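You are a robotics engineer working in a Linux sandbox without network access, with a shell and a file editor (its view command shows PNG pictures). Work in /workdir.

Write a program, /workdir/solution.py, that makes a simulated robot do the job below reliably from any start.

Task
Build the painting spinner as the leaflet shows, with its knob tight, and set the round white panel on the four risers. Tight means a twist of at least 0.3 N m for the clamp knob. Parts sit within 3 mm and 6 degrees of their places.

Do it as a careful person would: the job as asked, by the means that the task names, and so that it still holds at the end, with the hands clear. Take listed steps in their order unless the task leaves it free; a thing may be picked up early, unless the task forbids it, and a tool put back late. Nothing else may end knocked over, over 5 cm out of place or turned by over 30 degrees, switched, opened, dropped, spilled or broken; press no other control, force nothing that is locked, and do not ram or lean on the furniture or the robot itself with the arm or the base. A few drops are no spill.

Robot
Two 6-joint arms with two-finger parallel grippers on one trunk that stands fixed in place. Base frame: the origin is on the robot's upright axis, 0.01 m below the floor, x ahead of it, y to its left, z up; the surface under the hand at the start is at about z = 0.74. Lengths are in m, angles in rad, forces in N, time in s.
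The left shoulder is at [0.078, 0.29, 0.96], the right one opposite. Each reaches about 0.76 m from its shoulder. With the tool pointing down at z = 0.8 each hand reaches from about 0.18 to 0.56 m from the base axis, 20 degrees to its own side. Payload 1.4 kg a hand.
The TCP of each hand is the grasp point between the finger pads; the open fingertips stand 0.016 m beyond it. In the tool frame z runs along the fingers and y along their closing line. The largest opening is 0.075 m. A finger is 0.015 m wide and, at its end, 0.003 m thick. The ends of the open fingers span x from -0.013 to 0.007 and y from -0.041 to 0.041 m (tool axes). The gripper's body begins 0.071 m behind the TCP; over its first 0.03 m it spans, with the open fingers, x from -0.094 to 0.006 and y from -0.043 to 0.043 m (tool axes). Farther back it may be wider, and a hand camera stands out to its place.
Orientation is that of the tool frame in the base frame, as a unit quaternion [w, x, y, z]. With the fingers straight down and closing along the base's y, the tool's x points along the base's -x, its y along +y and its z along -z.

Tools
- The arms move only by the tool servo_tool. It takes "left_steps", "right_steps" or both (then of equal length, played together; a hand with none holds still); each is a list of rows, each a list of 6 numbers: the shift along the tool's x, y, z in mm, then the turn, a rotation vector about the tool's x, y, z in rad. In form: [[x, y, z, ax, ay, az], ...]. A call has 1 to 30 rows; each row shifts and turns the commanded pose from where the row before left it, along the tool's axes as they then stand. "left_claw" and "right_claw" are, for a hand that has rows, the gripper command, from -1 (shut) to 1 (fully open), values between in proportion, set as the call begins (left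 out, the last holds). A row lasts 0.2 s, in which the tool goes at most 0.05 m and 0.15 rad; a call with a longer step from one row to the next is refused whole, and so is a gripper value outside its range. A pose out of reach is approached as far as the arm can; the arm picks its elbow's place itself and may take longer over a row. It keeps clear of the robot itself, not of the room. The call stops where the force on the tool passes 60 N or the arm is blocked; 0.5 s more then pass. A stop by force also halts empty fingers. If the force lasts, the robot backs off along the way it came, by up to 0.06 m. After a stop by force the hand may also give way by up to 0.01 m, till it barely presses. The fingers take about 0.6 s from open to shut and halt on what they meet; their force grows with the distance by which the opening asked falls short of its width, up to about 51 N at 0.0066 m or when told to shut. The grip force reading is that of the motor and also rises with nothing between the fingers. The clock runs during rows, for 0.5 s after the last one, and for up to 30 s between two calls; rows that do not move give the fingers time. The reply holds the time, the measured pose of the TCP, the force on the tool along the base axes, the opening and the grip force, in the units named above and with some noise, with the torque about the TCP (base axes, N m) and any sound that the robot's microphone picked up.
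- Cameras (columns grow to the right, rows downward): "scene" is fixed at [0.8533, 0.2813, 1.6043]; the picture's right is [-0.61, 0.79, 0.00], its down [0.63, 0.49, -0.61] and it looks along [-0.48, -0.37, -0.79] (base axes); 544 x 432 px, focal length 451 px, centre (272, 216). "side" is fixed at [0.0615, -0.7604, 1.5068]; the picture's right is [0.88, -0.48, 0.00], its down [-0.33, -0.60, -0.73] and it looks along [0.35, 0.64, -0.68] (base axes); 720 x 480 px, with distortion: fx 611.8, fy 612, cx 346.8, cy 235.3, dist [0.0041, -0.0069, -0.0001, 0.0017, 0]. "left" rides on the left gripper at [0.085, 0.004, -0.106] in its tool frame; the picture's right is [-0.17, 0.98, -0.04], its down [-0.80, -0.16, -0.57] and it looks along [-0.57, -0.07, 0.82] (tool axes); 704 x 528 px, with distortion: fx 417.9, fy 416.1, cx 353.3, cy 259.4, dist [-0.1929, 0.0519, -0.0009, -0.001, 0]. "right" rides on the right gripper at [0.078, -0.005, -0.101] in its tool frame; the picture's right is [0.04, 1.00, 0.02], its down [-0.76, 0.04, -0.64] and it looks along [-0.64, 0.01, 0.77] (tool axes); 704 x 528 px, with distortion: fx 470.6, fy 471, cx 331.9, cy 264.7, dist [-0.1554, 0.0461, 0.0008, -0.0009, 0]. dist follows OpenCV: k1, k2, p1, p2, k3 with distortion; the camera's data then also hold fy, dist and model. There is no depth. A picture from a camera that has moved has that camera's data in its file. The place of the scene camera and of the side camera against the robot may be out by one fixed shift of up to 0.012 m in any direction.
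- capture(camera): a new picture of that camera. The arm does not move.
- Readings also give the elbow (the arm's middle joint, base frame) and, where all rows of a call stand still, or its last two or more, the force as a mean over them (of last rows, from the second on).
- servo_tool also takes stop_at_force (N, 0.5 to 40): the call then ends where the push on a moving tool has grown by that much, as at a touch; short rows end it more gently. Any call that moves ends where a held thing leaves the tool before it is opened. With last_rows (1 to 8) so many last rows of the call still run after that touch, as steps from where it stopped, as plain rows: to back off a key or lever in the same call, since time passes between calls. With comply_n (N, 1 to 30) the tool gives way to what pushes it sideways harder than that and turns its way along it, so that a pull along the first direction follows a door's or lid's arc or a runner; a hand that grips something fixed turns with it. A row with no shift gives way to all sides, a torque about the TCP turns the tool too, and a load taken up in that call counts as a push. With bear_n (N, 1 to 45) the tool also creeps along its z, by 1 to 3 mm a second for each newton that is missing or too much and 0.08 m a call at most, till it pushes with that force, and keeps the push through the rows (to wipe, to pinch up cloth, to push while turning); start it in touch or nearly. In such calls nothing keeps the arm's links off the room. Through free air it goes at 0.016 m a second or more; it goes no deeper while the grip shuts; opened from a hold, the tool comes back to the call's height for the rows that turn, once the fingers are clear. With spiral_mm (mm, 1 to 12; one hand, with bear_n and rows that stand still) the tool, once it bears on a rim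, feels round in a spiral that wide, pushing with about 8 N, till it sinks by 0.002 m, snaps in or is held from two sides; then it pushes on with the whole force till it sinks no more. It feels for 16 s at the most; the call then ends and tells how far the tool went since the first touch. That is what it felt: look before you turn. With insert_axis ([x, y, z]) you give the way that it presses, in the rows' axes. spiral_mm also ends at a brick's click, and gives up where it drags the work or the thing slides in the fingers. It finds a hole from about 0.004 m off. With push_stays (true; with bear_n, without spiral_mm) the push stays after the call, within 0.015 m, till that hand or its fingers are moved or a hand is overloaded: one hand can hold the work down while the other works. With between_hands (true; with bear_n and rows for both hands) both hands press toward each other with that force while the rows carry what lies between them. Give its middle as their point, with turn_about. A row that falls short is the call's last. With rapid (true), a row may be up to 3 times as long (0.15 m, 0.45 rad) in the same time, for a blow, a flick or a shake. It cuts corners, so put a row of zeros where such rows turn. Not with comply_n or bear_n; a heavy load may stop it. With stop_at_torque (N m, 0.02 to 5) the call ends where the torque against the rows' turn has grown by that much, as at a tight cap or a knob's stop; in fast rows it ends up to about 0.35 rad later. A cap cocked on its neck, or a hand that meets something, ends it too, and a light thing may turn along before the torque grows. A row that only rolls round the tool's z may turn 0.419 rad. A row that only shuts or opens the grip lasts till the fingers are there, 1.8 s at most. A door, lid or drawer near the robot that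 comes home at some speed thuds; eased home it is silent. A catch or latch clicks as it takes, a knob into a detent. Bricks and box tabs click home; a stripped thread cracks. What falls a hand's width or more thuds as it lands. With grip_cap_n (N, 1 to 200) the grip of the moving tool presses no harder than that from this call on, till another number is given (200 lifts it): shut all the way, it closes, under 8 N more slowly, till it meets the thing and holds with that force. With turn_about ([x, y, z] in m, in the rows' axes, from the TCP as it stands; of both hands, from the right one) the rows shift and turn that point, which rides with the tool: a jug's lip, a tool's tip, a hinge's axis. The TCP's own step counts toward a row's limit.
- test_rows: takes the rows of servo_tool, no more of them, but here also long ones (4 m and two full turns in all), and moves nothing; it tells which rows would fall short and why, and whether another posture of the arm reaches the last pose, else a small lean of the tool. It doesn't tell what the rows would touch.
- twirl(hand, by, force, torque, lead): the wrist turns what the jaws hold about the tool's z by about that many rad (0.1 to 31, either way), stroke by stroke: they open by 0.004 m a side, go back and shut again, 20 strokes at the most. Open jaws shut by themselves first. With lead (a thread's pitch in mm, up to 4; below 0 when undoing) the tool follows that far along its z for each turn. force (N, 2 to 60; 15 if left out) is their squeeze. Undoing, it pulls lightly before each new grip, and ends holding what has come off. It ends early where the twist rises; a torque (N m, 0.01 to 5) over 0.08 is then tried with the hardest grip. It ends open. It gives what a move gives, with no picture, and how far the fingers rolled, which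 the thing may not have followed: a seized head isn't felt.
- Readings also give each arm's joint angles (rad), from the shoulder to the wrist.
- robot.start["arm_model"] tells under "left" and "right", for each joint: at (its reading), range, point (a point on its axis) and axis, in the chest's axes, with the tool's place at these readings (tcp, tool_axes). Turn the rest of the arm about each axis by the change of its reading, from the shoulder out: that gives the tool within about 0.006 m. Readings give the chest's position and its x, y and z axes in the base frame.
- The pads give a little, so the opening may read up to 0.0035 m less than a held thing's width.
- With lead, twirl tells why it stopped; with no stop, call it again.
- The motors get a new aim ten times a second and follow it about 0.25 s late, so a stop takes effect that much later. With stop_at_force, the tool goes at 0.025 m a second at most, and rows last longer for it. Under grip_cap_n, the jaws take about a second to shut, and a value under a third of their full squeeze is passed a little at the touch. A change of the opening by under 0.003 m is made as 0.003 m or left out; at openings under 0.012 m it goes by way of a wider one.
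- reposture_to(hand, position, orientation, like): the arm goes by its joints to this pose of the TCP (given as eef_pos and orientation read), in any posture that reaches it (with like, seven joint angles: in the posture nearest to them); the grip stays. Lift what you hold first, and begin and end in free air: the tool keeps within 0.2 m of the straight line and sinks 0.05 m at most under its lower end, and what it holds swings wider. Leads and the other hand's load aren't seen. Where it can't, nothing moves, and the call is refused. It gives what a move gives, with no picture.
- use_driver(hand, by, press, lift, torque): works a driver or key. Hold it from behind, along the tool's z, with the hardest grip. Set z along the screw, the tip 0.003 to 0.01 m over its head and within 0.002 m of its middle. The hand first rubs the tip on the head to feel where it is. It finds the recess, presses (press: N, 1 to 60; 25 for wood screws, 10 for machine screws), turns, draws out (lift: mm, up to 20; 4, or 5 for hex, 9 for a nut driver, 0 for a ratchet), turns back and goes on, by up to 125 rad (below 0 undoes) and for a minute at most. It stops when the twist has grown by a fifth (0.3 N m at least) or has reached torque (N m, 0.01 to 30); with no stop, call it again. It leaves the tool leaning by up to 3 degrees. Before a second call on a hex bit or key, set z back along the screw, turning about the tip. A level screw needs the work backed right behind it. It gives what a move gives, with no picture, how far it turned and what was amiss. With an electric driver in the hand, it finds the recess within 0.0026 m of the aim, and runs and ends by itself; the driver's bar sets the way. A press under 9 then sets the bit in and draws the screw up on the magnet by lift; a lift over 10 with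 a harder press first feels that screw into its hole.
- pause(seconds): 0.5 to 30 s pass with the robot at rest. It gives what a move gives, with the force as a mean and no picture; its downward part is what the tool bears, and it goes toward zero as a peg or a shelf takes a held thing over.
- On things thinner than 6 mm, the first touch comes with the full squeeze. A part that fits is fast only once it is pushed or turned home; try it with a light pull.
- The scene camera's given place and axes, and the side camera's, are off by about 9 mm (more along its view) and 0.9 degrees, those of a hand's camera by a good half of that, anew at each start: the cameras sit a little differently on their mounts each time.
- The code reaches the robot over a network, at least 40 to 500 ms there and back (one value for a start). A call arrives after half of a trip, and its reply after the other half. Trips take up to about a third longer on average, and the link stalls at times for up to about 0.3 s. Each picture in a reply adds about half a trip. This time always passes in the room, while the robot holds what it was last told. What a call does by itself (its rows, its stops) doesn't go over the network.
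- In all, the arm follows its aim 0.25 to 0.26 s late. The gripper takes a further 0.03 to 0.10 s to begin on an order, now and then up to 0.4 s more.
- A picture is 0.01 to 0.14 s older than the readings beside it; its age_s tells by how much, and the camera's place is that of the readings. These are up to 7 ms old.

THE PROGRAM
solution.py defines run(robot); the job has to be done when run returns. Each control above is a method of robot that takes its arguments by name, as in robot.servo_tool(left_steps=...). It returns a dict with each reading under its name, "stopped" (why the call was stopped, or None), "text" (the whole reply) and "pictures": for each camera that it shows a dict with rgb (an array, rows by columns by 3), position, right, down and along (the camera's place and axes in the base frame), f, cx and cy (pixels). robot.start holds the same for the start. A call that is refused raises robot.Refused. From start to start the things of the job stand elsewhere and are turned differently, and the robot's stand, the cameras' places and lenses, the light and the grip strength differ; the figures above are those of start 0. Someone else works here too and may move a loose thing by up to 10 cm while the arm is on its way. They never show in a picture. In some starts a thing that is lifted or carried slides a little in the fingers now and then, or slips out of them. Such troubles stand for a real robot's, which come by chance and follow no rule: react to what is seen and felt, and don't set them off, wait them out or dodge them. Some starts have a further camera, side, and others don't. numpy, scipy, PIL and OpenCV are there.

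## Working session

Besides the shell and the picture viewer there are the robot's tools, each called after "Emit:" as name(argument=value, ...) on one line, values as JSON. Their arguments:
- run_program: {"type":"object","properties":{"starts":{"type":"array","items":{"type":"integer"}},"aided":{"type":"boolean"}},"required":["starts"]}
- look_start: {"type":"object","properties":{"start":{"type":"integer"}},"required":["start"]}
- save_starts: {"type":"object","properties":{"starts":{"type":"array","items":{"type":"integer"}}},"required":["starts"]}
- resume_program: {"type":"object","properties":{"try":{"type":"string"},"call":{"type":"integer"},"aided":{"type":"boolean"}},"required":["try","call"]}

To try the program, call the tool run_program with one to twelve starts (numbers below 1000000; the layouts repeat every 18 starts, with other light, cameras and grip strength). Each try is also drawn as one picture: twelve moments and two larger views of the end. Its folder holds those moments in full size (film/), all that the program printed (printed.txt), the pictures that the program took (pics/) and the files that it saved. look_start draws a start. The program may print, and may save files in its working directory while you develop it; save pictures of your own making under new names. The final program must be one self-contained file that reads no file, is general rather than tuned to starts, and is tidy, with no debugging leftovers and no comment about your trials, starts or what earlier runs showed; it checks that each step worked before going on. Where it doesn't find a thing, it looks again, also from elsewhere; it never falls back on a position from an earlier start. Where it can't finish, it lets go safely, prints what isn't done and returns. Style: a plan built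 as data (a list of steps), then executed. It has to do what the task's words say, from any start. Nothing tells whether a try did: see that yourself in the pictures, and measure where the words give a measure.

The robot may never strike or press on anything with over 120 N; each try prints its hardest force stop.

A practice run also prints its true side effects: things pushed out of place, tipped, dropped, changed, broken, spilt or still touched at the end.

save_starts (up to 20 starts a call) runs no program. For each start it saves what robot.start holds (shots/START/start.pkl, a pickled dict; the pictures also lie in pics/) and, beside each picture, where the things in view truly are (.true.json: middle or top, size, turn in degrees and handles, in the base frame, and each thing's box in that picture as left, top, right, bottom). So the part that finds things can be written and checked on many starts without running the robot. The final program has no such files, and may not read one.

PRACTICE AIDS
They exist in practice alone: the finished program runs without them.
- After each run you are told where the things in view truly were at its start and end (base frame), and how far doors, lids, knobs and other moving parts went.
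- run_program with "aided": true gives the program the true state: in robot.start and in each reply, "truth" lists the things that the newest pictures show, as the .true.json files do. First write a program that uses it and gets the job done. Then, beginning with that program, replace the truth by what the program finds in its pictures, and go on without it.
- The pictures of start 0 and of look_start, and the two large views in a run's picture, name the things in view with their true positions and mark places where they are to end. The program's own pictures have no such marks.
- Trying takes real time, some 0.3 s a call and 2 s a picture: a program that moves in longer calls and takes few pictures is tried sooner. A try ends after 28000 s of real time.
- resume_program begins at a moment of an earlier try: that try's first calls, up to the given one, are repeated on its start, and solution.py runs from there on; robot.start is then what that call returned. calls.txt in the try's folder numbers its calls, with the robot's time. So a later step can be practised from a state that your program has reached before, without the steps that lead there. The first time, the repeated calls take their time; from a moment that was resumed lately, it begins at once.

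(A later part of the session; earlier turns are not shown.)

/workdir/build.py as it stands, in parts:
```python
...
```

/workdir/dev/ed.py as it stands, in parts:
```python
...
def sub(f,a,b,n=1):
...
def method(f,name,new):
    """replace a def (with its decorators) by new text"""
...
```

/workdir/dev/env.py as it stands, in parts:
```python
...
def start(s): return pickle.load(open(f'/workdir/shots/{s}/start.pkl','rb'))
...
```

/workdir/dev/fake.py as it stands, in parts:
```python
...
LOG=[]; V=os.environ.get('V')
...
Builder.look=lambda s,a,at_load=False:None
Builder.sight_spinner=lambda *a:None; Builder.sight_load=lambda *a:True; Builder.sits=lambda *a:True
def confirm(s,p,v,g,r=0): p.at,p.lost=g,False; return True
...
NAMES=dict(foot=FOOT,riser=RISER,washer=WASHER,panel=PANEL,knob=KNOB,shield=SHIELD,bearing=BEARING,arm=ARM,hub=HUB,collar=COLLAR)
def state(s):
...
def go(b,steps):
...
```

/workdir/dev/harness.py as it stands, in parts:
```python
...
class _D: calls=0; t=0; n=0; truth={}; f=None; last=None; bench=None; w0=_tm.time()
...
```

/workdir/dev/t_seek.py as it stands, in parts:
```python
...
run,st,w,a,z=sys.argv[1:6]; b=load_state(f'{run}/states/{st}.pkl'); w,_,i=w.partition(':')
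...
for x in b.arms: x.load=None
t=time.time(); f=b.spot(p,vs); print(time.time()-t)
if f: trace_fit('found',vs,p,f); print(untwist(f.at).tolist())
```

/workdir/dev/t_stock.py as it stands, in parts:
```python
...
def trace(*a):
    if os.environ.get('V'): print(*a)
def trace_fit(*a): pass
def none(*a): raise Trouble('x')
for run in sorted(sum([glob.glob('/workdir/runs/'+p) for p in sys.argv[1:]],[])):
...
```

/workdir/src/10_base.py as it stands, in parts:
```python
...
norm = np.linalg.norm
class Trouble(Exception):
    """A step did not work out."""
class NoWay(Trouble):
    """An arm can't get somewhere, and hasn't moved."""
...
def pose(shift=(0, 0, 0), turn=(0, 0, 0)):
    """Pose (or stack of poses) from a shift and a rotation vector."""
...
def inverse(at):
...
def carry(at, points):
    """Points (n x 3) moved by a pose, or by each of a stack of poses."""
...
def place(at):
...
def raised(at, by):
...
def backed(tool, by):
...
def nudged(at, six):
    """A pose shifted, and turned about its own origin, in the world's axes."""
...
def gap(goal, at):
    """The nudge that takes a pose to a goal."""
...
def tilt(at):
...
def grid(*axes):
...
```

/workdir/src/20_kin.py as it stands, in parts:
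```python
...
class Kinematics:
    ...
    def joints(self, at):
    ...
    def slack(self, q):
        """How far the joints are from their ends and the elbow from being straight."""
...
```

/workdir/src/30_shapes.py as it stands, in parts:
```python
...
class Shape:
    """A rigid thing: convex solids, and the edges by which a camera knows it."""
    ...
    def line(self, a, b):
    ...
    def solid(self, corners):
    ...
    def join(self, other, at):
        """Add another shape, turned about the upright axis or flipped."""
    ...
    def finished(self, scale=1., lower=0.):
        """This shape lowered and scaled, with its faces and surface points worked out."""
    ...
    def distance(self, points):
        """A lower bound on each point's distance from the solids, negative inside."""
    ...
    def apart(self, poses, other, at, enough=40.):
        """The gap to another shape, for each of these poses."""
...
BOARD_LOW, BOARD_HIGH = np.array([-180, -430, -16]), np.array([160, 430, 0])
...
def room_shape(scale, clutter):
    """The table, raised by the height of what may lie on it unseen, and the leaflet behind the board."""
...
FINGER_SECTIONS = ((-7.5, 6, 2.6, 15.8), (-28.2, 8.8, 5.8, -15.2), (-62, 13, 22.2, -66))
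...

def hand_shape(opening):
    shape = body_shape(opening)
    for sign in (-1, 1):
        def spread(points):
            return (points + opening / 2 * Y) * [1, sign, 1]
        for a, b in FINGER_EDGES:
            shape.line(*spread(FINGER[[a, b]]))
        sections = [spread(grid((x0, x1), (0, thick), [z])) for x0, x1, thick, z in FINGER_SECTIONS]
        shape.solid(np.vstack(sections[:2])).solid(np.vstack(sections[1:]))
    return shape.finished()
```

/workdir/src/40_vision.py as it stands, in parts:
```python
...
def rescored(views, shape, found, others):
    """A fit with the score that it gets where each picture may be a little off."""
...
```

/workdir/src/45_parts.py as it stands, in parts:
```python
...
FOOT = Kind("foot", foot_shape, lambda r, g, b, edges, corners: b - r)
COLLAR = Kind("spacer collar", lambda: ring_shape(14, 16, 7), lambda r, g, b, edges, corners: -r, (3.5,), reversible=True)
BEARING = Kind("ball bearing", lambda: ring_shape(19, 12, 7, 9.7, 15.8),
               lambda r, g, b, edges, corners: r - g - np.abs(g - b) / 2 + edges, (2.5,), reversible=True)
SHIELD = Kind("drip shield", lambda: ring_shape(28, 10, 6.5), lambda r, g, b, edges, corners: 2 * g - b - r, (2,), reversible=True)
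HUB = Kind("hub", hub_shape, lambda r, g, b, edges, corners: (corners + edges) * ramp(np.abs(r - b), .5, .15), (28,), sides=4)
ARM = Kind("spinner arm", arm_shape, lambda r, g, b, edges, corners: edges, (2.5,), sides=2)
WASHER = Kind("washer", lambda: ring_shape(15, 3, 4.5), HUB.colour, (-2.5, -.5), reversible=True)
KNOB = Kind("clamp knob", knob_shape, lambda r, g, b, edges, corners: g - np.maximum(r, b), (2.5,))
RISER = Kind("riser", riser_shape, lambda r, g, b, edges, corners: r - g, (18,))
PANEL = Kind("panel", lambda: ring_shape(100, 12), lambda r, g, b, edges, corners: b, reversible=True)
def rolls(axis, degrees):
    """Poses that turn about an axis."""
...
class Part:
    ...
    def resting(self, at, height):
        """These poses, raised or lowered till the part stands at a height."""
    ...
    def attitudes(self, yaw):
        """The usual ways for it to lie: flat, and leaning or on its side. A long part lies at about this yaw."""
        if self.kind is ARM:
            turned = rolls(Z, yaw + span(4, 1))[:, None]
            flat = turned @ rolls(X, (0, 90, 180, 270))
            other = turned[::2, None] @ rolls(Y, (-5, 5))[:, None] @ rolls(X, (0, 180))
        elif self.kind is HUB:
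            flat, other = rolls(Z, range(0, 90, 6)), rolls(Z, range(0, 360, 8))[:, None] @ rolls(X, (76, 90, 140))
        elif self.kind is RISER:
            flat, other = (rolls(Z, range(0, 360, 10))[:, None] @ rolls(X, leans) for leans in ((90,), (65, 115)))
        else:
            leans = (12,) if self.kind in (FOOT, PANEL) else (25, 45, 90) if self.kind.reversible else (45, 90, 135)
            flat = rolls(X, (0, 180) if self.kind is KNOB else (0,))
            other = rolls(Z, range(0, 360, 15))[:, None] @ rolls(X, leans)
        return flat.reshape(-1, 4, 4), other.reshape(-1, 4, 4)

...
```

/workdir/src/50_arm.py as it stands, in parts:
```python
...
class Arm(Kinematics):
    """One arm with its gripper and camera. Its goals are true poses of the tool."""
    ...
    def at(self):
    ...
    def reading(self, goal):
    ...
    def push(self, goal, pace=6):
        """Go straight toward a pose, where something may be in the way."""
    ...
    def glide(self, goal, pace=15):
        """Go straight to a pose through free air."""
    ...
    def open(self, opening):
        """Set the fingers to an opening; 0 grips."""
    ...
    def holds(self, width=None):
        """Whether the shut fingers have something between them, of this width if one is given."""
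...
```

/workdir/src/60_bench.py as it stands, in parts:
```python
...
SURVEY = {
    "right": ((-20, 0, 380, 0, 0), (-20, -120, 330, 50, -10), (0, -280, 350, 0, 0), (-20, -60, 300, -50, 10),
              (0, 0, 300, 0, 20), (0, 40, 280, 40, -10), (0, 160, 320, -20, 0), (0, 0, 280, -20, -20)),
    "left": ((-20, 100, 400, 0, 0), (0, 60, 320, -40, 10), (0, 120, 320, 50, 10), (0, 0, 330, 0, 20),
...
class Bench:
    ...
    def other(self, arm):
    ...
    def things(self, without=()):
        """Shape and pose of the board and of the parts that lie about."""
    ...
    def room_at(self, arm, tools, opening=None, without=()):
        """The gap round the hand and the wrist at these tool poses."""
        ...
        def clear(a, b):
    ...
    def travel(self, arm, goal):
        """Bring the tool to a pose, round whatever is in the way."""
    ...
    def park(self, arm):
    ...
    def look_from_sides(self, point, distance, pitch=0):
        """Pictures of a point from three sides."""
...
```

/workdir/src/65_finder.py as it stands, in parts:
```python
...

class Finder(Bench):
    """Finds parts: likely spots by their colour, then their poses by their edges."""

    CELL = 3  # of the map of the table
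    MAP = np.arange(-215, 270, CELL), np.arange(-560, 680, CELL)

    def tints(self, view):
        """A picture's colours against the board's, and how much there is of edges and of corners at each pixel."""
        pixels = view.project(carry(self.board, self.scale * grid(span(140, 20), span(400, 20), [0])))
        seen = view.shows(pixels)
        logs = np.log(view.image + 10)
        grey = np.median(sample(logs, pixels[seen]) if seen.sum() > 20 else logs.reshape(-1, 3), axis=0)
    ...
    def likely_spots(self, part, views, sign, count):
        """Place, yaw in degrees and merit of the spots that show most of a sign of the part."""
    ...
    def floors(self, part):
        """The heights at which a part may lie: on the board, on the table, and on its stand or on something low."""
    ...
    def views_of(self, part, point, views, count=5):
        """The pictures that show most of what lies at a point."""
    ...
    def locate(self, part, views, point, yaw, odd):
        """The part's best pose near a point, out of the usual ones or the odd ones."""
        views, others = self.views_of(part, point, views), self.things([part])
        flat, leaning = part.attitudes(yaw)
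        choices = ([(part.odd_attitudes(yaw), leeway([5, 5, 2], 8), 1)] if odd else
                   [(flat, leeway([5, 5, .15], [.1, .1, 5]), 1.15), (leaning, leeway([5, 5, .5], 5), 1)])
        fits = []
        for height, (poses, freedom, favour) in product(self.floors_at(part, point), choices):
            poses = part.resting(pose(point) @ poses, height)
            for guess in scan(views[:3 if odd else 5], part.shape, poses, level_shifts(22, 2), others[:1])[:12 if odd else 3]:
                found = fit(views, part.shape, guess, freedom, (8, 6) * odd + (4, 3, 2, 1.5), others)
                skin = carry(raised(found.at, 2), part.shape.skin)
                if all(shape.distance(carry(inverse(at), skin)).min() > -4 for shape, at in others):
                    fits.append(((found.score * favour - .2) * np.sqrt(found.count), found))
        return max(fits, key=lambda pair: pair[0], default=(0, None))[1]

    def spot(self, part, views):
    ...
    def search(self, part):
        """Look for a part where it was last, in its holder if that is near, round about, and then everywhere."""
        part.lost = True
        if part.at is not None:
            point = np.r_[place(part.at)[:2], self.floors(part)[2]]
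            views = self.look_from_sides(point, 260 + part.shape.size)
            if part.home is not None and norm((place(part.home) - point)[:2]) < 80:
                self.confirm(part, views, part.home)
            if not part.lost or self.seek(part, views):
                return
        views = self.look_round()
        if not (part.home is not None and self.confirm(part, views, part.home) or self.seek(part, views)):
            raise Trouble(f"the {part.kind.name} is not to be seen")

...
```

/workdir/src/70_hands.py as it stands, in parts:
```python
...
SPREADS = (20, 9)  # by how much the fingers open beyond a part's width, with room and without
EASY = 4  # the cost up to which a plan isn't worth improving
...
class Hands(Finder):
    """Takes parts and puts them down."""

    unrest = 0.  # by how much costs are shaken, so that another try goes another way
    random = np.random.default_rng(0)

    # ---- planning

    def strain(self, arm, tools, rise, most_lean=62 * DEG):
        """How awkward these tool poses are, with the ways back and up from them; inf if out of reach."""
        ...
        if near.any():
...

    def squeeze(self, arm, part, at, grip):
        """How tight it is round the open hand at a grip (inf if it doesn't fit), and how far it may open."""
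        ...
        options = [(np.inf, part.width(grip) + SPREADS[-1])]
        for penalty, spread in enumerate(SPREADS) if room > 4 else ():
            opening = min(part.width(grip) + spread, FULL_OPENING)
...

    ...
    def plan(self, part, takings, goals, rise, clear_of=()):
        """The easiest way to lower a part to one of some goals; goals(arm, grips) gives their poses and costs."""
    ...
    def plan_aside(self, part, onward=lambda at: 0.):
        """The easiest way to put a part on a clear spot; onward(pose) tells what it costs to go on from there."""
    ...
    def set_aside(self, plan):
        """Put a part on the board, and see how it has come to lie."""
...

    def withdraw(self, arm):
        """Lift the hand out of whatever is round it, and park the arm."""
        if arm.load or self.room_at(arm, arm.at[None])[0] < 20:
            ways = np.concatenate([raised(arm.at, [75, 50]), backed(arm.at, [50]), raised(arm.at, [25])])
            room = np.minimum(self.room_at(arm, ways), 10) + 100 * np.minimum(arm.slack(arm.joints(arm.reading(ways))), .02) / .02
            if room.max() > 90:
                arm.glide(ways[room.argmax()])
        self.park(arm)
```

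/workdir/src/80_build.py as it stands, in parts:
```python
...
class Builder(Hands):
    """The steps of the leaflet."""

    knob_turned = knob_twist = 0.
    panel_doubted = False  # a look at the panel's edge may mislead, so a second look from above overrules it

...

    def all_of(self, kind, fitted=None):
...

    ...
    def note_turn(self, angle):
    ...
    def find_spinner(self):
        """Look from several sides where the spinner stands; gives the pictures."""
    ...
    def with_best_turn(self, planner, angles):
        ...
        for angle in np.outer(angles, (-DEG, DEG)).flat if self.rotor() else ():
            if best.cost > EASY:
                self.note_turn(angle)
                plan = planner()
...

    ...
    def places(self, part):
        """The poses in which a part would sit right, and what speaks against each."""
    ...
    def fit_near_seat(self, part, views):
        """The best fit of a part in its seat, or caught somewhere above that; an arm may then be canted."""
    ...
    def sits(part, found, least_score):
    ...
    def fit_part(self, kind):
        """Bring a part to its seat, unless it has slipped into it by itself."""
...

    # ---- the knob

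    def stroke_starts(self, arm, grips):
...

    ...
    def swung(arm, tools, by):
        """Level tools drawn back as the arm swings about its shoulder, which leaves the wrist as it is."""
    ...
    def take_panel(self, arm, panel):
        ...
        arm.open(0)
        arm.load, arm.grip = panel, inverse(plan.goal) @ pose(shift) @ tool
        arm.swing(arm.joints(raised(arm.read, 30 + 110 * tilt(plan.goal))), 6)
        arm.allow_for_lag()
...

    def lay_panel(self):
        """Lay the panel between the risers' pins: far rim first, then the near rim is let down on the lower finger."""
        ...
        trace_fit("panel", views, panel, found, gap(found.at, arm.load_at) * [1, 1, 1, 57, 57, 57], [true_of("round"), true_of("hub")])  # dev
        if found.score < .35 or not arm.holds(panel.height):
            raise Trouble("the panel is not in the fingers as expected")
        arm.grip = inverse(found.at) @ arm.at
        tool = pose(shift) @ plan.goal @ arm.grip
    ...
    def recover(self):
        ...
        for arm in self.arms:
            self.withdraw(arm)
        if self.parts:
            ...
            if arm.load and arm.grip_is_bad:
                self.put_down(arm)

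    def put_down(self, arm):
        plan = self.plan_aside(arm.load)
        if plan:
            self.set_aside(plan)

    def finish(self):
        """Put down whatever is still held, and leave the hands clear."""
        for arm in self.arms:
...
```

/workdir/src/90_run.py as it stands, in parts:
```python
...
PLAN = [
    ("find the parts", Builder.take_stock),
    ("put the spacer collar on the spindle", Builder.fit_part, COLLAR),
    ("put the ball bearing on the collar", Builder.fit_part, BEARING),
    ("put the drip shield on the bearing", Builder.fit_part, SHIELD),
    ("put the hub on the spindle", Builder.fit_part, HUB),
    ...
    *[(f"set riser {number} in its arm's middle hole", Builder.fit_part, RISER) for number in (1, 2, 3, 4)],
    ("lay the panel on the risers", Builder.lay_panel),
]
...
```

```bash
cd /workdir && cat > /tmp/e.py <<'EOF'
exec(open('/workdir/dev/ed.py').read())
sub('30_shapes','''def hand_shape(opening):''','''def throat_shape():
    """The space between the fingers, behind their ends."""
    shape = Shape(2)
    for x0, x1, _, z in FINGER_SECTIONS[1:]:
        shape.line((x0, -20, z), (x0, 20, z))
    return shape.solid(np.vstack([grid((x0, x1), (-20, 20), [z]) for x0, x1, _, z in FINGER_SECTIONS[1:]])).finished()


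def hand_shape(opening):''')
sub('70_hands','''    random = np.random.default_rng(0)
''','''    random = np.random.default_rng(0)
    THROAT = throat_shape()
''')
sub('70_hands','''        for penalty, spread in enumerate(SPREADS) if room > 4 else ():''','''        for penalty, spread in enumerate(SPREADS) if room > 4 and not self.pinches(part, tools[:3]) else ():''')
sub('70_hands','''    def squeeze(self''','''    def pinches(self, part, tools):
        """Whether another part, other than a spindle, reaches in between the fingers at these poses."""
        harmless = [each for each in self.parts if each is part or each.kind in (FOOT, HUB)]
        return any(self.THROAT.apart(tools, *thing, 8.).min() < 8 for thing in self.things(harmless)[1:])

    def squeeze(self''')
method('70_hands','withdraw','''
    def withdraw(self, arm):
        """Bring the hand out of whatever is round it, by the freest straight way, and park the arm."""
        if arm.load or self.room_at(arm, arm.at[None])[0] < 20:
            ends = np.concatenate([raised(arm.at, [75, 50]), backed(raised(arm.at, [20, 0]), 50), raised(arm.at, [25])])
            ends = ends[arm.slack(arm.joints(arm.reading(ends))) > .02]
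            ways = nudged(arm.at, np.linspace(0, 1, 6)[1:, None] * gap(ends, arm.at)[:, None])
            if len(ways):
                arm.glide(max(ways, key=lambda way: self.room_at(arm, way).clip(None, 10).sum().round())[-1])
        self.park(arm)
''')
# finder
sub('65_finder','''        return max(fits, key=lambda pair: pair[0], default=(0, None))[1]
''','''        return rescored(views, part.shape, max(fits, key=lambda pair: pair[0])[1], others) if fits else None
''')
method('65_finder','spot','''
    def spot(self, part, views, examined):
        """The best fit of a part anywhere in some pictures, or None, and its worth.

        More is asked of a fit at a point that has been examined closely.
        """
        best, most = None, 0
        for odd, sign in product((False, True), (self.holes, self.contrast) if part.kind is ARM else (self.contrast,)):
            for point, yaw, merit in [] if most > self.CONVINCING else self.likely_spots(part, views, sign, 3 if odd else 6):
                found = merit / 2 + .65 > most and self.locate(part, views, point, yaw, odd)
                trace("  spot", part.kind.name, odd, point.round(), float(merit), found and (round(found.evidence, 2), found.count, int(found.witnesses)))  # dev
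                if found and found.evidence > (.27 if is_among(found.at, examined) else .2):
                    worth = found.evidence + min(merit / 2, found.evidence - .1) + .05 * min(found.witnesses, 3)
                    best, most = (found, worth) if worth > most else (best, most)
        return best, most
''')
method('65_finder','seek','''
    def seek(self, part, views, least_worth=0):
        """Find a part in some pictures, with a closer look at what they leave in doubt; tells whether it was found."""
        examined = []
        for _ in range(4):
            found, worth = self.spot(part, views, examined)
            if not found or worth < least_worth and is_among(found.at, examined):
                break
            if is_among(found.at, examined) or worth > self.CONVINCING and found.witnesses >= 3:
                part.at, part.lost = found.at, False
                trace_fit("found", self.views_of(part, place(found.at), views)[:1], part, found, worth)  # dev
                return True
            examined.append(place(found.at))
            with suppress(NoWay):
                views = views + self.look_from_sides(place(found.at), 230 + part.shape.size)
        return False
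''')
sub('65_finder','''            if not part.lost or self.seek(part, views):''','''            if not part.lost or self.seek(part, views, self.CONVINCING):''')
sub('65_finder','''    CELL = 3  # of''','''    CONVINCING = .62  # the worth of a find, from its edges, its colour and the pictures that agree
    CELL = 3  # of''')
sub('65_finder','''class Finder(Bench):''','''def is_among(at, points):
    return any(norm(place(at) - point) < 20 for point in points)


class Finder(Bench):''')
sub('45_parts','''            leans = (12,) if self.kind in (FOOT, PANEL) else (25, 45, 90) if self.kind.reversible else (45, 90, 135)''','''            leans = {FOOT: (12,), PANEL: (12,), WASHER: (10, 35), KNOB: (45, 90, 135)}.get(self.kind, (25, 45, 90))''')
sub('dev/t_seek.py','f=b.spot(p,vs); print(time.time()-t)','f,w=b.spot(p,vs,[]); print(time.time()-t,w)')
sub('dev/t_stock.py',"def none(*a): raise Trouble('x')","def none(*a): print('closer look',a[0].round(),end=' '); raise NoWay('x')")
sub('dev/t_stock.py',"def trace_fit(*a): pass","def trace_fit(*a):\n    if a[0]=='found': print(a[2].kind.name.split()[-1][:4],'%.2f'%a[4],end=' ')")
EOF
python /tmp/e.py; export OMP_NUM_THREADS=1; (python dev/t_stock.py '02[56]_*' '030_start11[05]' > /tmp/l1.txt 2>&1 &  python dev/t_stock.py '030_start11[89]' '030_start12*' '031_*' > /tmp/l2.txt 2>&1; wait); cat /tmp/l1.txt /tmp/l2.txt
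```

```text
Still running in the background as job /tmp/bash_jobs.1000/83f57fdc03d8 (pid 28776).
```

```bash
cd /workdir && cat > dev/t_fallen.py <<'EOF'
"""t_fallen.py word lie_deg seeds... : planning from random fallen poses"""
__name__='x'
exec(open('/workdir/dev/fake.py').read())
ORDER=[COLLAR,BEARING,SHIELD,HUB,ARM,ARM,WASHER,KNOB,RISER,RISER,RISER,RISER]
def fallen(word,lie,seed):
    g=np.random.default_rng(seed); s=[x for x in range(18) if x!=7][seed%17]; b=state(s); kind=NAMES[word]
    n=g.choice([i for i,k in enumerate(ORDER) if k is kind])
    for k in ORDER[:n]:
        p=b.all_of(k,False)[0]; S,c=b.places(p); p.at=S[np.argmin(c+g.random(len(S)))]; p.fitted=True
    p=b.all_of(kind,False)[0]
    for _ in range(200):
        pt=place(p.at)+g.random()*(place(b.board)-place(p.at))+g.normal(size=3)*(25 if kind is ARM else 45)
        l=carry(inverse(b.board),pt[None])[0]/b.scale; on=((l>BOARD_LOW)&(l<BOARD_HIGH))[:2].all()
        at=p.resting(pose(pt,g.random()*6.28*Z)@rolls(X,lie),b.floors(p)[0 if on else 1])
        if min(p.shape.apart(raised(at,1)[None],*t)[0] for t in b.things([p]))>0 and b.room_shape.distance(carry(inverse(b.board),place(at)[None]))[0]>0: break
    else: return None,None,None
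    p.at=at; return b,p,n
if sys.argv[0].endswith('t_fallen.py'):
  for seed in map(int,sys.argv[3:]):
    b,p,n=fallen(sys.argv[1],float(sys.argv[2]),seed)
    if b is None: continue
    l=(carry(inverse(b.board),place(p.at)[None])[0]/b.scale).round()[:2]; t0=time.time(); LOG.clear()
    ok=go(b,PLAN[n+1:n+2]); print(sys.argv[1],sys.argv[2],seed,l,'OK' if ok else 'FAIL',' '.join(x.strip()[:50] for x in LOG[:7]),'%.0fs'%(time.time()-t0),flush=True)
EOF
sleep 240; cat /tmp/l1.txt /tmp/l2.txt
```

```text
pane 0.98 knob 0.88 shie 1.09 bear 1.11 arm 1.14 arm 1.14 hub 0.80 coll 1.03 025_start12 28s []
pane 1.00 knob 0.95 shie 1.17 bear 1.12 arm 1.16 arm 1.16 hub 0.75 coll 1.16 025_start16 47s []
pane 1.13 knob 1.01 shie 0.63 bear 1.17 arm 1.22 arm 1.22 hub 0.72 coll 0.86 025_start3 59s []
pane 1.09 knob 0.96 shie 1.27 bear 1.13 arm 1.15 arm 1.17 hub 0.74 coll 0.73 025_start8 49s []
pane 1.08 knob 0.82 shie 1.02 bear 1.17 arm 1.16 arm 1.17 hub 0.81 coll 1.09 026_start108 27s []
pane 1.03 knob 0.89 shie 1.20 bear 1.24 arm 1.17 arm 1.17 hub 0.81 coll 1.18 026_start109 41s []
pane 1.16 knob 0.68 shie 0.96 bear 1.01 arm 1.19 arm 1.19 closer look [570. 313. 771.] closer look [696. -57. 752.] coll 1.05 026_start112 241s ['LOST hub']
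pane 1.08 knob 1.00 shie 1.13 bear 1.21 arm 1.20 arm 1.20 hub 0.83 coll 1.15 026_start113 27s []
pane 0.96 knob 0.89 shie 1.01 bear 0.80 arm 1.18 arm 1.18 hub 0.85 coll 1.17 026_start114 28s []
pane 1.12 knob 0.97 shie 1.00 bear 1.22 arm 1.13 arm 1.15 hub 0.82 coll 1.04 026_start117 24s []
pane 1.06 knob 0.85 shie 1.24 bear 1.09 arm 1.15 arm 1.16 hub 0.78 coll 1.09 030_start110 39s []
pane 1.00 knob 0.96 shie 1.05 bear 1.26 arm 1.21 arm 1.21 hub 0.82 coll 0.88 030_start115 29s []
pane 1.07 knob 0.95 shie 0.81 bear 1.17 arm 1.14 arm 1.16 hub 0.73 coll 1.15 030_start118 39s []
pane 0.98 knob 0.90 shie 1.19 bear 1.24 arm 1.20 arm 1.20 hub 0.80 coll 1.08 030_start119 28s []
pane 0.99 knob 0.88 shie 1.09 bear 1.15 arm 1.21 arm 1.23 hub 0.79 coll 1.14 030_start121 30s []
pane 1.18 knob 0.81 shie 1.10 bear 1.21 arm 1.17 arm 1.18 hub 0.73 coll 0.76 030_start122 54s []
pane 1.10 knob 0.90 shie 0.78 bear 1.21 arm 1.16 arm 1.18 hub 0.79 coll 1.00 030_start123 36s []
pane 1.06 knob 0.98 shie 1.27 bear 1.17 arm 1.16 arm 1.17 hub 0.75 coll 0.97 031_start111 36s []
pane 1.02 knob 1.07 shie 1.17 bear 1.16 arm 1.15 arm 1.16 hub 0.66 coll 0.73 031_start116 38s []
pane 1.09 knob 0.88 shie 1.28 bear 1.18 arm 1.16 arm 1.16 hub 0.82 coll 1.06 031_start120 28s []
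pane 1.07 knob 0.99 shie 1.09 bear 1.21 arm 1.12 arm 1.15 hub 0.76 coll 1.21 031_start124 51s []
pane 1.00 knob 0.85 shie 1.05 bear 1.02 arm 1.12 arm 1.14 hub 0.77 coll 1.00 031_start128 40s []
knob 0.88 shie 0.96 bear 1.15 arm 1.20 arm 1.21 hub 0.70 coll 1.14 031_start136 63s ['LOST panel']
pane 1.07 knob 0.90 shie 1.09 bear 1.21 arm 1.14 arm 1.15 hub 0.77 coll 1.14 031_start143 37s []
```

```bash
cd /workdir && export OMP_NUM_THREADS=1; (V=1 python dev/t_stock.py 031_start136 | grep "spot panel" > /tmp/l1.txt; python dev/t_seek.py 031_start120 250 hub 268 272 | tail -3 >> /tmp/l1.txt; timeout 400 python dev/t_fallen.py hub 76 $(seq 0 11) >> /tmp/l1.txt 2>&1 ) & (for a in "collar 0" "collar 90" "bearing 0" "shield 0"; do timeout 130 python dev/t_fallen.py $a $(seq 0 7); done > /tmp/l2.txt 2>&1); wait; cat /tmp/l1.txt /tmp/l2.txt; grep -c "spot panel" runs/031_start136/trace.txt; grep "spot panel" runs/031_start136/trace.txt | head -3
```

```text
  spot panel False [ 498. -339.  815.] 0.27219992876052856 (np.float64(0.06), 153, 1)
  spot panel False [433. 248. 746.] 0.20418718457221985 (np.float64(0.05), 584, 0)
  spot panel False [469. 293. 761.] 0.16504372656345367 (np.float64(0.04), 713, 0)
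  spot panel False [385. 260. 815.] 0.11801955103874207 (np.float64(0.04), 794, 0)
  spot panel False [ 564. -357.  761.] 0.11787304282188416 (np.float64(0.09), 143, 1)
  spot panel False [ 588. -366.  746.] 0.09512408077716827 (np.float64(-0.1), 155, 0)
  spot panel True [ 498. -339.  815.] 0.27219992876052856 (np.float64(0.15), 96, 1)
  spot panel True [433. 248. 746.] 0.20418718457221985 (np.float64(0.05), 262, 1)
  spot panel True [469. 293. 761.] 0.16504372656345367 (np.float64(0.05), 211, 1)
116.91996693611145 0.7117465771640689
found hub 0.45 780 [508. -40. 785.] tilt 64
[508.48066173252994, -40.09654397676998, 784.5761342314875, -1.5190545577763728, -0.6017116219256861, -2.5955133279355453]
hub 76 0 [ 79. 258.] OK hub:l9.5/20/48 ASIDE(8>0) hub:r1.0/24/24 3s
hub 76 1 [-23. 402.] OK hub:l3.0/36/40 1s
hub 76 2 [ -6. 309.] OK hub:l15.8/4/0 ASIDE(80>76) hub:r3.4/36/40 18s
hub 76 3 [123.   7.] OK hub:r22.4/12/8 ASIDE(80>76) hub:r3.5/36/40 8s
hub 76 4 [  8. 260.] OK hub:l4.0/36/40 ASIDE(0>0) hub:r0.9/24/24 3s
hub 76 5 [-59. 387.] OK hub:l11.8/12/56 ASIDE(8>0) hub:r2.0/32/32 27s
hub 76 6 [ 52. 251.] OK hub:l16.6/12/8 ASIDE(80>76) hub:l2.8/36/40 19s
hub 76 7 [ 11. 257.] OK hub:l3.8/36/40 ASIDE(0>0) hub:r0.7/16/16 3s
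Could not yet put the hub on the spindle: there is no way to bring the hub to its place
Could not yet put the hub on the spindle: there is no way to bring the hub to its place
hub 76 8 [149. 166.] FAIL !! there is no way to bring the hub to its place [ !! there is no way to bring the hub to its place [ FAILED put the hub on the spindle 19s
hub 76 9 [-28. 105.] OK hub:l4.9/28/48 3s
hub 76 10 [-106.   35.] OK hub:r4.4/36/40 3s
hub 76 11 [-114.  329.] OK hub:l13.2/4/56 ASIDE(16>0) hub:r2.4/32/32 23s
collar 0 0 [55. 74.] OK coll:r3.3/24/24 3s
collar 0 1 [113. 225.] OK coll:l1.1/16/16 2s
collar 0 2 [ 24. 108.] OK coll:r2.3/24/24 2s
Could not yet put the spacer collar on the spindle: there is no way to bring the spacer collar to its place
Could not yet put the spacer collar on the spindle: there is no way to bring the spacer collar to its place
collar 0 3 [-299.  314.] FAIL !! there is no way to bring the spacer collar to i !! there is no way to bring the spacer collar to i FAILED put the spacer collar on the spindle 8s
collar 0 4 [-4. 95.] OK coll:r2.0/24/24 2s
collar 0 5 [-81.  62.] OK coll:r1.4/24/24 3s
collar 0 6 [137.  55.] OK coll:r1.5/32/32 1s
collar 0 7 [-117.   64.] OK coll:r0.5/0/0 3s
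collar 90 0 [55. 74.] OK coll:l11.5/44/40 ASIDE(172>180) coll:r0.1/0/0 44s
bearing 0 0 [194. 267.] OK bear:l3.1/40/40 1s
bearing 0 1 [-42.  94.] OK bear:r0.7/0/0 5s
bearing 0 2 [-102.  347.] OK bear:r2.3/40/40 1s
bearing 0 3 [-91.  32.] OK bear:l1.4/16/16 5s
bearing 0 4 [-35. 100.] OK bear:r1.0/24/24 2s
bearing 0 5 [-148.  340.] OK bear:l2.3/40/40 1s
bearing 0 6 [71. 73.] OK bear:r1.0/16/16 2s
bearing 0 7 [ 45. 231.] OK bear:l4.5/24/24 ASIDE(0>0) bear:r0.2/0/0 6s
shield 0 0 [ 29. 393.] OK shie:l2.7/40/40 2s
shield 0 1 [143. 253.] OK shie:l0.9/24/24 1s
shield 0 2 [  4. 270.] OK shie:l2.8/8/8 ASIDE(0>0) shie:r1.1/24/24 8s
shield 0 3 [226. 282.] OK shie:l1.9/24/24 2s
shield 0 4 [-68.  96.] OK shie:r0.6/16/16 3s
shield 0 5 [-48. 244.] OK shie:l3.1/32/32 2s
shield 0 6 [ 18. 348.] OK shie:l2.5/40/40 2s
shield 0 7 [-80. 343.] OK shie:r2.5/40/40 2s
7
41 t66   spot panel [ 498. -339.  815.] 0.28 (0.27, 153, 1)
41 t66   spot panel [469. 293. 761.] 0.16 (0.13, 713, 0)
41 t66   spot panel [427. 248. 761.] 0.16 (0.11, 493, 0)
```

```bash
cd /workdir && cat > /tmp/e.py <<'EOF'
exec(open('/workdir/dev/ed.py').read())
method('65_finder','spot','''
    def spot(self, part, views, examined):
        """The best fit of a part anywhere in some pictures, or None, and whether it leaves no doubt.

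        Poor fits don't count at the points that have been examined closely.
        """
        best, most, sure = None, 0, False
        for odd, sign in product((False, True), (self.holes, self.contrast) if part.kind is ARM else (self.contrast,)):
            for point, yaw, merit in [] if sure else self.likely_spots(part, views, sign, 3 if odd else 6):
                found = merit / 2 + .65 > most and self.locate(part, views, point, yaw, odd)
                trace("  spot", part.kind.name, odd, point.round(), float(merit), found and (round(found.evidence, 2), found.count, int(found.witnesses)))  # dev
                if found and (found.evidence > .27 or not is_among(found.at, examined)):
                    worth = found.evidence + min(merit / 2, found.evidence) + .05 * min(found.witnesses, 3)
                    if worth > most:
                        best, most, sure = found, worth, worth > .62 and found.evidence > .3 and found.witnesses >= 3
        return best, sure
''')
method('65_finder','seek','''
    def seek(self, part, views, last_chance=True):
        """Find a part in some pictures, with a closer look at what they leave in doubt; tells whether it was found."""
        examined = []
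        while True:
            found, sure = self.spot(part, views, examined)
            seen_closely = found and is_among(found.at, examined)
            if sure or seen_closely and last_chance:
                part.at, part.lost = found.at, False
                trace_fit("found", self.views_of(part, place(found.at), views)[:1], part, found, sure)  # dev
                return True
            if not found or seen_closely or len(examined) > 3 * last_chance:
                return False
            examined.append(place(found.at))
            with suppress(NoWay):
                views = views + self.look_from_sides(place(found.at), 230 + part.shape.size)
''')
sub('65_finder','self.seek(part, views, self.CONVINCING)','self.seek(part, views, last_chance=False)')
sub('65_finder','''    CONVINCING = .62  # the worth of a find, from its edges, its colour and the pictures that agree
''','')
sub('60_bench','''(0, -280, 350, 0, 0), (-20, -60, 300, -50, 10),
              (0, 0, 300, 0, 20), (0, 40, 280, 40, -10), (0, 160, 320, -20, 0), (0, 0, 280, -20, -20)),''','''(0, -320, 400, 40, 0), (0, -280, 350, 0, 0),
              (-20, -60, 300, -50, 10), (0, 0, 300, 0, 20), (0, 40, 280, 40, -10), (0, 160, 320, -20, 0),
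              (0, 0, 280, -20, -20)),''')
method('80_build','inspect','''
    def inspect(self, *parts):
        """Look from several sides whether parts sit in their places."""
        views = self.find_spinner()
        for part in parts:
            found = self.fit_near_seat(part, views)
            if not self.sits(part, found, .27):
                part.at, part.fitted, part.lost = found.at, False, found.score < .3
                raise Trouble(f"the {part.kind.name} doesn't sit in its place")
''')
sub('80_build','''    # ---- the knob
''','''    def check_risers(self):
        """See that all risers still stand in their holes; one that was found missing is fitted again first."""
        for _ in self.all_of(RISER, False):
            self.fit_part(RISER)
        self.inspect(*self.all_of(RISER))

    # ---- the knob
''')
sub('90_run','''    ("lay the panel''','''    ("see that all four risers stand", Builder.check_risers),
    ("lay the panel''')
sub('80_build','''        arm.load, arm.grip = panel, inverse(plan.goal) @ pose(shift) @ tool
''','''        arm.load, arm.grip, arm.grip_is_bad = panel, inverse(plan.goal) @ pose(shift) @ tool, False
        panel.home, self.panel_taken_at = before, tool
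''')
sub('80_build','''    panel_doubted = False ''','''    panel_taken_at = None
    panel_doubted = False ''')
sub('80_build','''    def lay_panel(self):''','''    def return_panel(self, arm):
        """Put the held panel back where it was taken."""
        panel, tool = arm.load, self.panel_taken_at
        self.park(self.other(arm))
        self.travel(arm, raised(tool, 30 + 110 * tilt(tool @ inverse(arm.grip))))
        arm.push(tool, 4)
        arm.load, panel.at = None, panel.home
        arm.open(38)
        arm.glide(self.swung(arm, tool, 50))

    def lay_panel(self):''')
method('80_build','put_down','''
    def put_down(self, arm):
        if arm.load.kind is PANEL:
            self.return_panel(arm)
        elif plan := self.plan_aside(arm.load):
            self.set_aside(plan)
''')
sub('80_build','''        if found.score < .35 or not arm.holds(panel.height):
''','''        if found.score < .35 or not arm.holds(panel.height):
            arm.grip_is_bad = self.unrest > .5
''')
sub('dev/fake.py','Builder.sits=lambda *a:True','Builder.sits=lambda *a:True; Builder.look_from_sides=(lambda *a:[]) if os.environ.get("Q") else Builder.look_from_sides')
EOF
python /tmp/e.py; export OMP_NUM_THREADS=1; cd dev; (timeout 560 python fake.py 0 1 2 3 4 5 6 8 9 > /tmp/l1.txt 2>&1 &  timeout 560 python fake.py 10 11 12 13 14 15 16 17 44 52 > /tmp/l2.txt 2>&1; wait); cat /tmp/l1.txt /tmp/l2.txt | sed -E 's/\/[0-9]+\/[0-9]+//g'
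```

```text
0 coll:r1.4 bear:l2.6 shie:l2.5 hub:l3.4 arm:r0.5 arm:r0.6 wash:r2.4 knob:l7.7 ASIDE(8>0) knob:r0.1 br23 rise:r0.4 rise:r0.8 rise:r2.6 spin-30 rise:r3.1 pan0.9 41s
1 coll:l0.8 bear:r0.4 shie:l4.4 hub:l1.0 arm:r0.6 arm:r0.8 wash:r2.5 knob:l3.0 ASIDE(0>0) knob:r0.0 br22 rise:r0.0 rise:r0.6 rise:r1.6 spin-30 rise:r0.3 pan3.0 53s
2 coll:l5.6 ASIDE(0>0) coll:r0.6 bear:r1.3 shie:l3.2 ASIDE(0>0) shie:r0.5 hub:l2.7 ASIDE(0>0) hub:r1.7 arm:r0.9 arm:r1.8 wash:r3.3 knob:r8.3 br12 rise:r0.6 rise:r0.9 rise:r3.0 spin-30 rise:r2.7 pan0.8 45s
3 coll:l5.0 bear:r0.0 shie:l2.1 hub:l0.6 arm:l1.4 arm:l0.8 wash:l2.1 knob:l2.5 br16 rise:r0.0 rise:r0.4 rise:l2.0 rise:r3.1 pan3.3 50s
4 coll:l2.6 bear:l2.4 shie:l2.6 hub:l2.9 arm:r1.5 arm:r1.9 wash:l4.5 knob:l17.4 ASIDE(0>0) knob:r3.2 br11 rise:r1.0 rise:r1.2 spin-30 rise:r1.4 rise:r3.2 pan0.7 53s
5 coll:l2.3 bear:r2.3 shie:l2.4 hub:l2.5 arm:r1.6 arm:l1.9 wash:l4.0 knob:l8.1 ASIDE(0>0) knob:r6.9 br10 rise:r1.0 rise:r1.5 spin-30 rise:r1.8 spin-90 rise:r2.0 pan1.0 44s
6 coll:l2.3 bear:l13.7 ASIDE(16>0) bear:r0.0 shie:l2.5 hub:l2.7 arm:r0.6 arm:r1.2 wash:r2.6 knob:r0.6 br23 rise:r0.0 rise:r0.3 rise:r1.6 spin-30 rise:r1.1 pan1.7 87s
8 coll:r2.1 bear:l3.3 shie:l3.4 hub:l12.7 ASIDE(80>76) hub:r2.4 arm:r2.0 arm:r1.9 wash:r3.1 knob:l3.4 ASIDE(0>0) knob:r2.2 br16 rise:r0.1 rise:r0.9 rise:r1.6 spin-30 rise:r2.7 pan1.2 41s
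9 hub:l18.6 ASIDE(0>0) coll:l16.1 ASIDE(24>0) coll:r0.2 bear:r0.8 shie:l2.7 ASIDE(0>0) shie:r0.0 hub:r1.5 arm:r0.6 arm:r0.9 wash:r2.6 knob:r1.6 br19 rise:r0.1 rise:r0.4 rise:r1.6 spin-30 rise:r1.9 pan0.6 71s
10 coll:l1.2 bear:l1.2 shie:l1.1 hub:l1.7 arm:r1.1 arm:l1.6 wash:l2.8 knob:l3.8 ASIDE(0>0) knob:r2.0 br17 rise:r0.3 rise:r0.5 spin-30 rise:r1.0 rise:r2.8 pan0.9 43s
11 coll:r0.1 bear:l1.9 shie:l1.7 hub:r0.5 arm:r0.8 arm:r1.4 wash:l3.5 knob:l2.8 ASIDE(0>0) knob:r2.0 br19 rise:r1.0 rise:r1.3 spin-30 rise:r1.1 rise:r2.7 pan0.9 39s
12 coll:l6.8 DRAG[-90.   9.] bear:l3.5 ASIDE(0>0) bear:r1.5 shie:l4.3 ASIDE(0>0) shie:r1.6 hub:l4.1 ASIDE(0>0) hub:r2.4 arm:l3.4 arm:r7.0 wash:r10.5 knob:l8.6 ASIDE(0>0) knob:r7.4 br9 rise:r1.0 spin-30 rise:r1.8 spin-90 rise:r3.7 spin-45 rise:r7.1 pan1.1 178s
13 coll:l2.1 bear:r1.5 shie:l2.2 hub:l2.4 arm:r3.1 arm:l1.9 wash:l3.5 knob:r5.0 br10 rise:r0.9 rise:r1.0 spin-30 rise:r1.4 rise:r3.6 pan0.9 36s
14 coll:l6.6 bear:l1.5 shie:l1.6 hub:l1.9 arm:r0.8 arm:l1.5 wash:l3.1 knob:l13.1 ASIDE(8>0) knob:r4.2 br12 rise:r0.1 rise:r0.3 rise:r1.5 spin-30 rise:r2.4 pan1.0 57s
15 coll:r1.6 bear:l1.5 shie:l1.5 hub:l1.9 arm:r0.9 arm:r1.3 wash:l3.1 knob:r2.4 br13 rise:r0.1 rise:r1.0 spin-30 rise:r0.8 rise:r2.3 pan0.9 30s
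16 coll:r2.7 bear:r0.1 shie:r0.2 hub:r1.1 arm:l9.7 arm:r0.1 arm:r0.6 wash:r2.3 knob:r3.0 ASIDE(0>0) knob:r1.2 br20 rise:r0.0 rise:r0.1 rise:r1.6 rise:r3.6 pan1.1 36s
17 coll:l3.1 bear:r1.2 shie:l3.1 hub:r3.7 arm:r0.5 arm:r0.5 wash:r2.3 knob:r2.0 br14 rise:r0.0 rise:r0.1 rise:r0.6 spin-30 rise:r0.0 pan1.0 32s
44 coll:r0.8 bear:l3.1 shie:r3.0 hub:l8.4 ASIDE(8>0) hub:r0.6 arm:r0.9 arm:r1.6 wash:r3.0 knob:l3.0 ASIDE(0>0) knob:r1.7 br17 rise:r0.1 rise:r0.6 rise:r1.6 spin-30 rise:r2.3 pan1.0 34s
52 coll:r2.6 bear:r0.0 shie:r0.0 hub:r1.0 arm:l6.6 arm:r0.3 arm:r0.6 wash:r2.5 knob:r2.6 ASIDE(0>0) knob:r1.1 br20 rise:r0.1 rise:r0.2 rise:r1.6 rise:r2.8 pan1.0 31s
```

```bash
cd /workdir && cat > /tmp/e.py <<'EOF'
exec(open('/workdir/dev/ed.py').read())
sub('80_build','            if best.cost > EASY:\n                self.note_turn(angle)','            if best.cost > EASY - 1.5:\n                self.note_turn(angle)')
EOF
python /tmp/e.py; cat > dev/drops.py <<'EOF'

# practice only: lets parts fall on the way, to exercise the recovery
_send0=Arm.send; _D.rng=None; _D.budget={}
CHANCE={COLLAR:.35,BEARING:.25,SHIELD:.4,HUB:.4,ARM:.25,WASHER:.5,KNOB:.5,RISER:.2,PANEL:0}
def _send(s,aims,**o):
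    if _D.rng is None: _D.rng=np.random.default_rng(int(s.robot.start['pictures']['scene']['rgb'].sum()))
    p=s.load
    if p and not o and not p.fitted:
        if id(p) not in _D.budget: _D.budget[id(p)]=int(_D.rng.integers(3,30)) if _D.rng.random()<CHANCE[p.kind] else 10**9
        n=_D.budget[id(p)]; _D.budget[id(p)]-=len(aims)
        if n<len(aims):
            _D.budget[id(p)]=10**9
            if n: _send0(s,aims[:n])
            rest=aims[n:n+2]; _send0(s,np.concatenate([rest,rest[-1:],rest[-1:]]),**{s.side+'_claw':min(1,(s.opening+10)/37.5-1)})
            _send0(s,np.array([s.aim]*3),**{s.side+'_claw':-1})
            trace('DROPPED',p.kind.name,place(s.load_at))
            raise Trouble('practice drop')
    return _send0(s,aims,**o)
Arm.send=_send
EOF
sed -i 's/trace_fit("found", self.views_of(part, place(found.at), views)\[:1\], part, found, sure)/trace_fit("found", self.views_of(part, place(found.at), views)[:1], part, found, sure, [true_of(part.kind.name.split()[-1], found.at)])/' src/65_finder.py; echo "def true_of(*a): return ''" >> dev/env.py; python build.py dev dev/drops.py
```

```text
2617 lines 134014 chars
```

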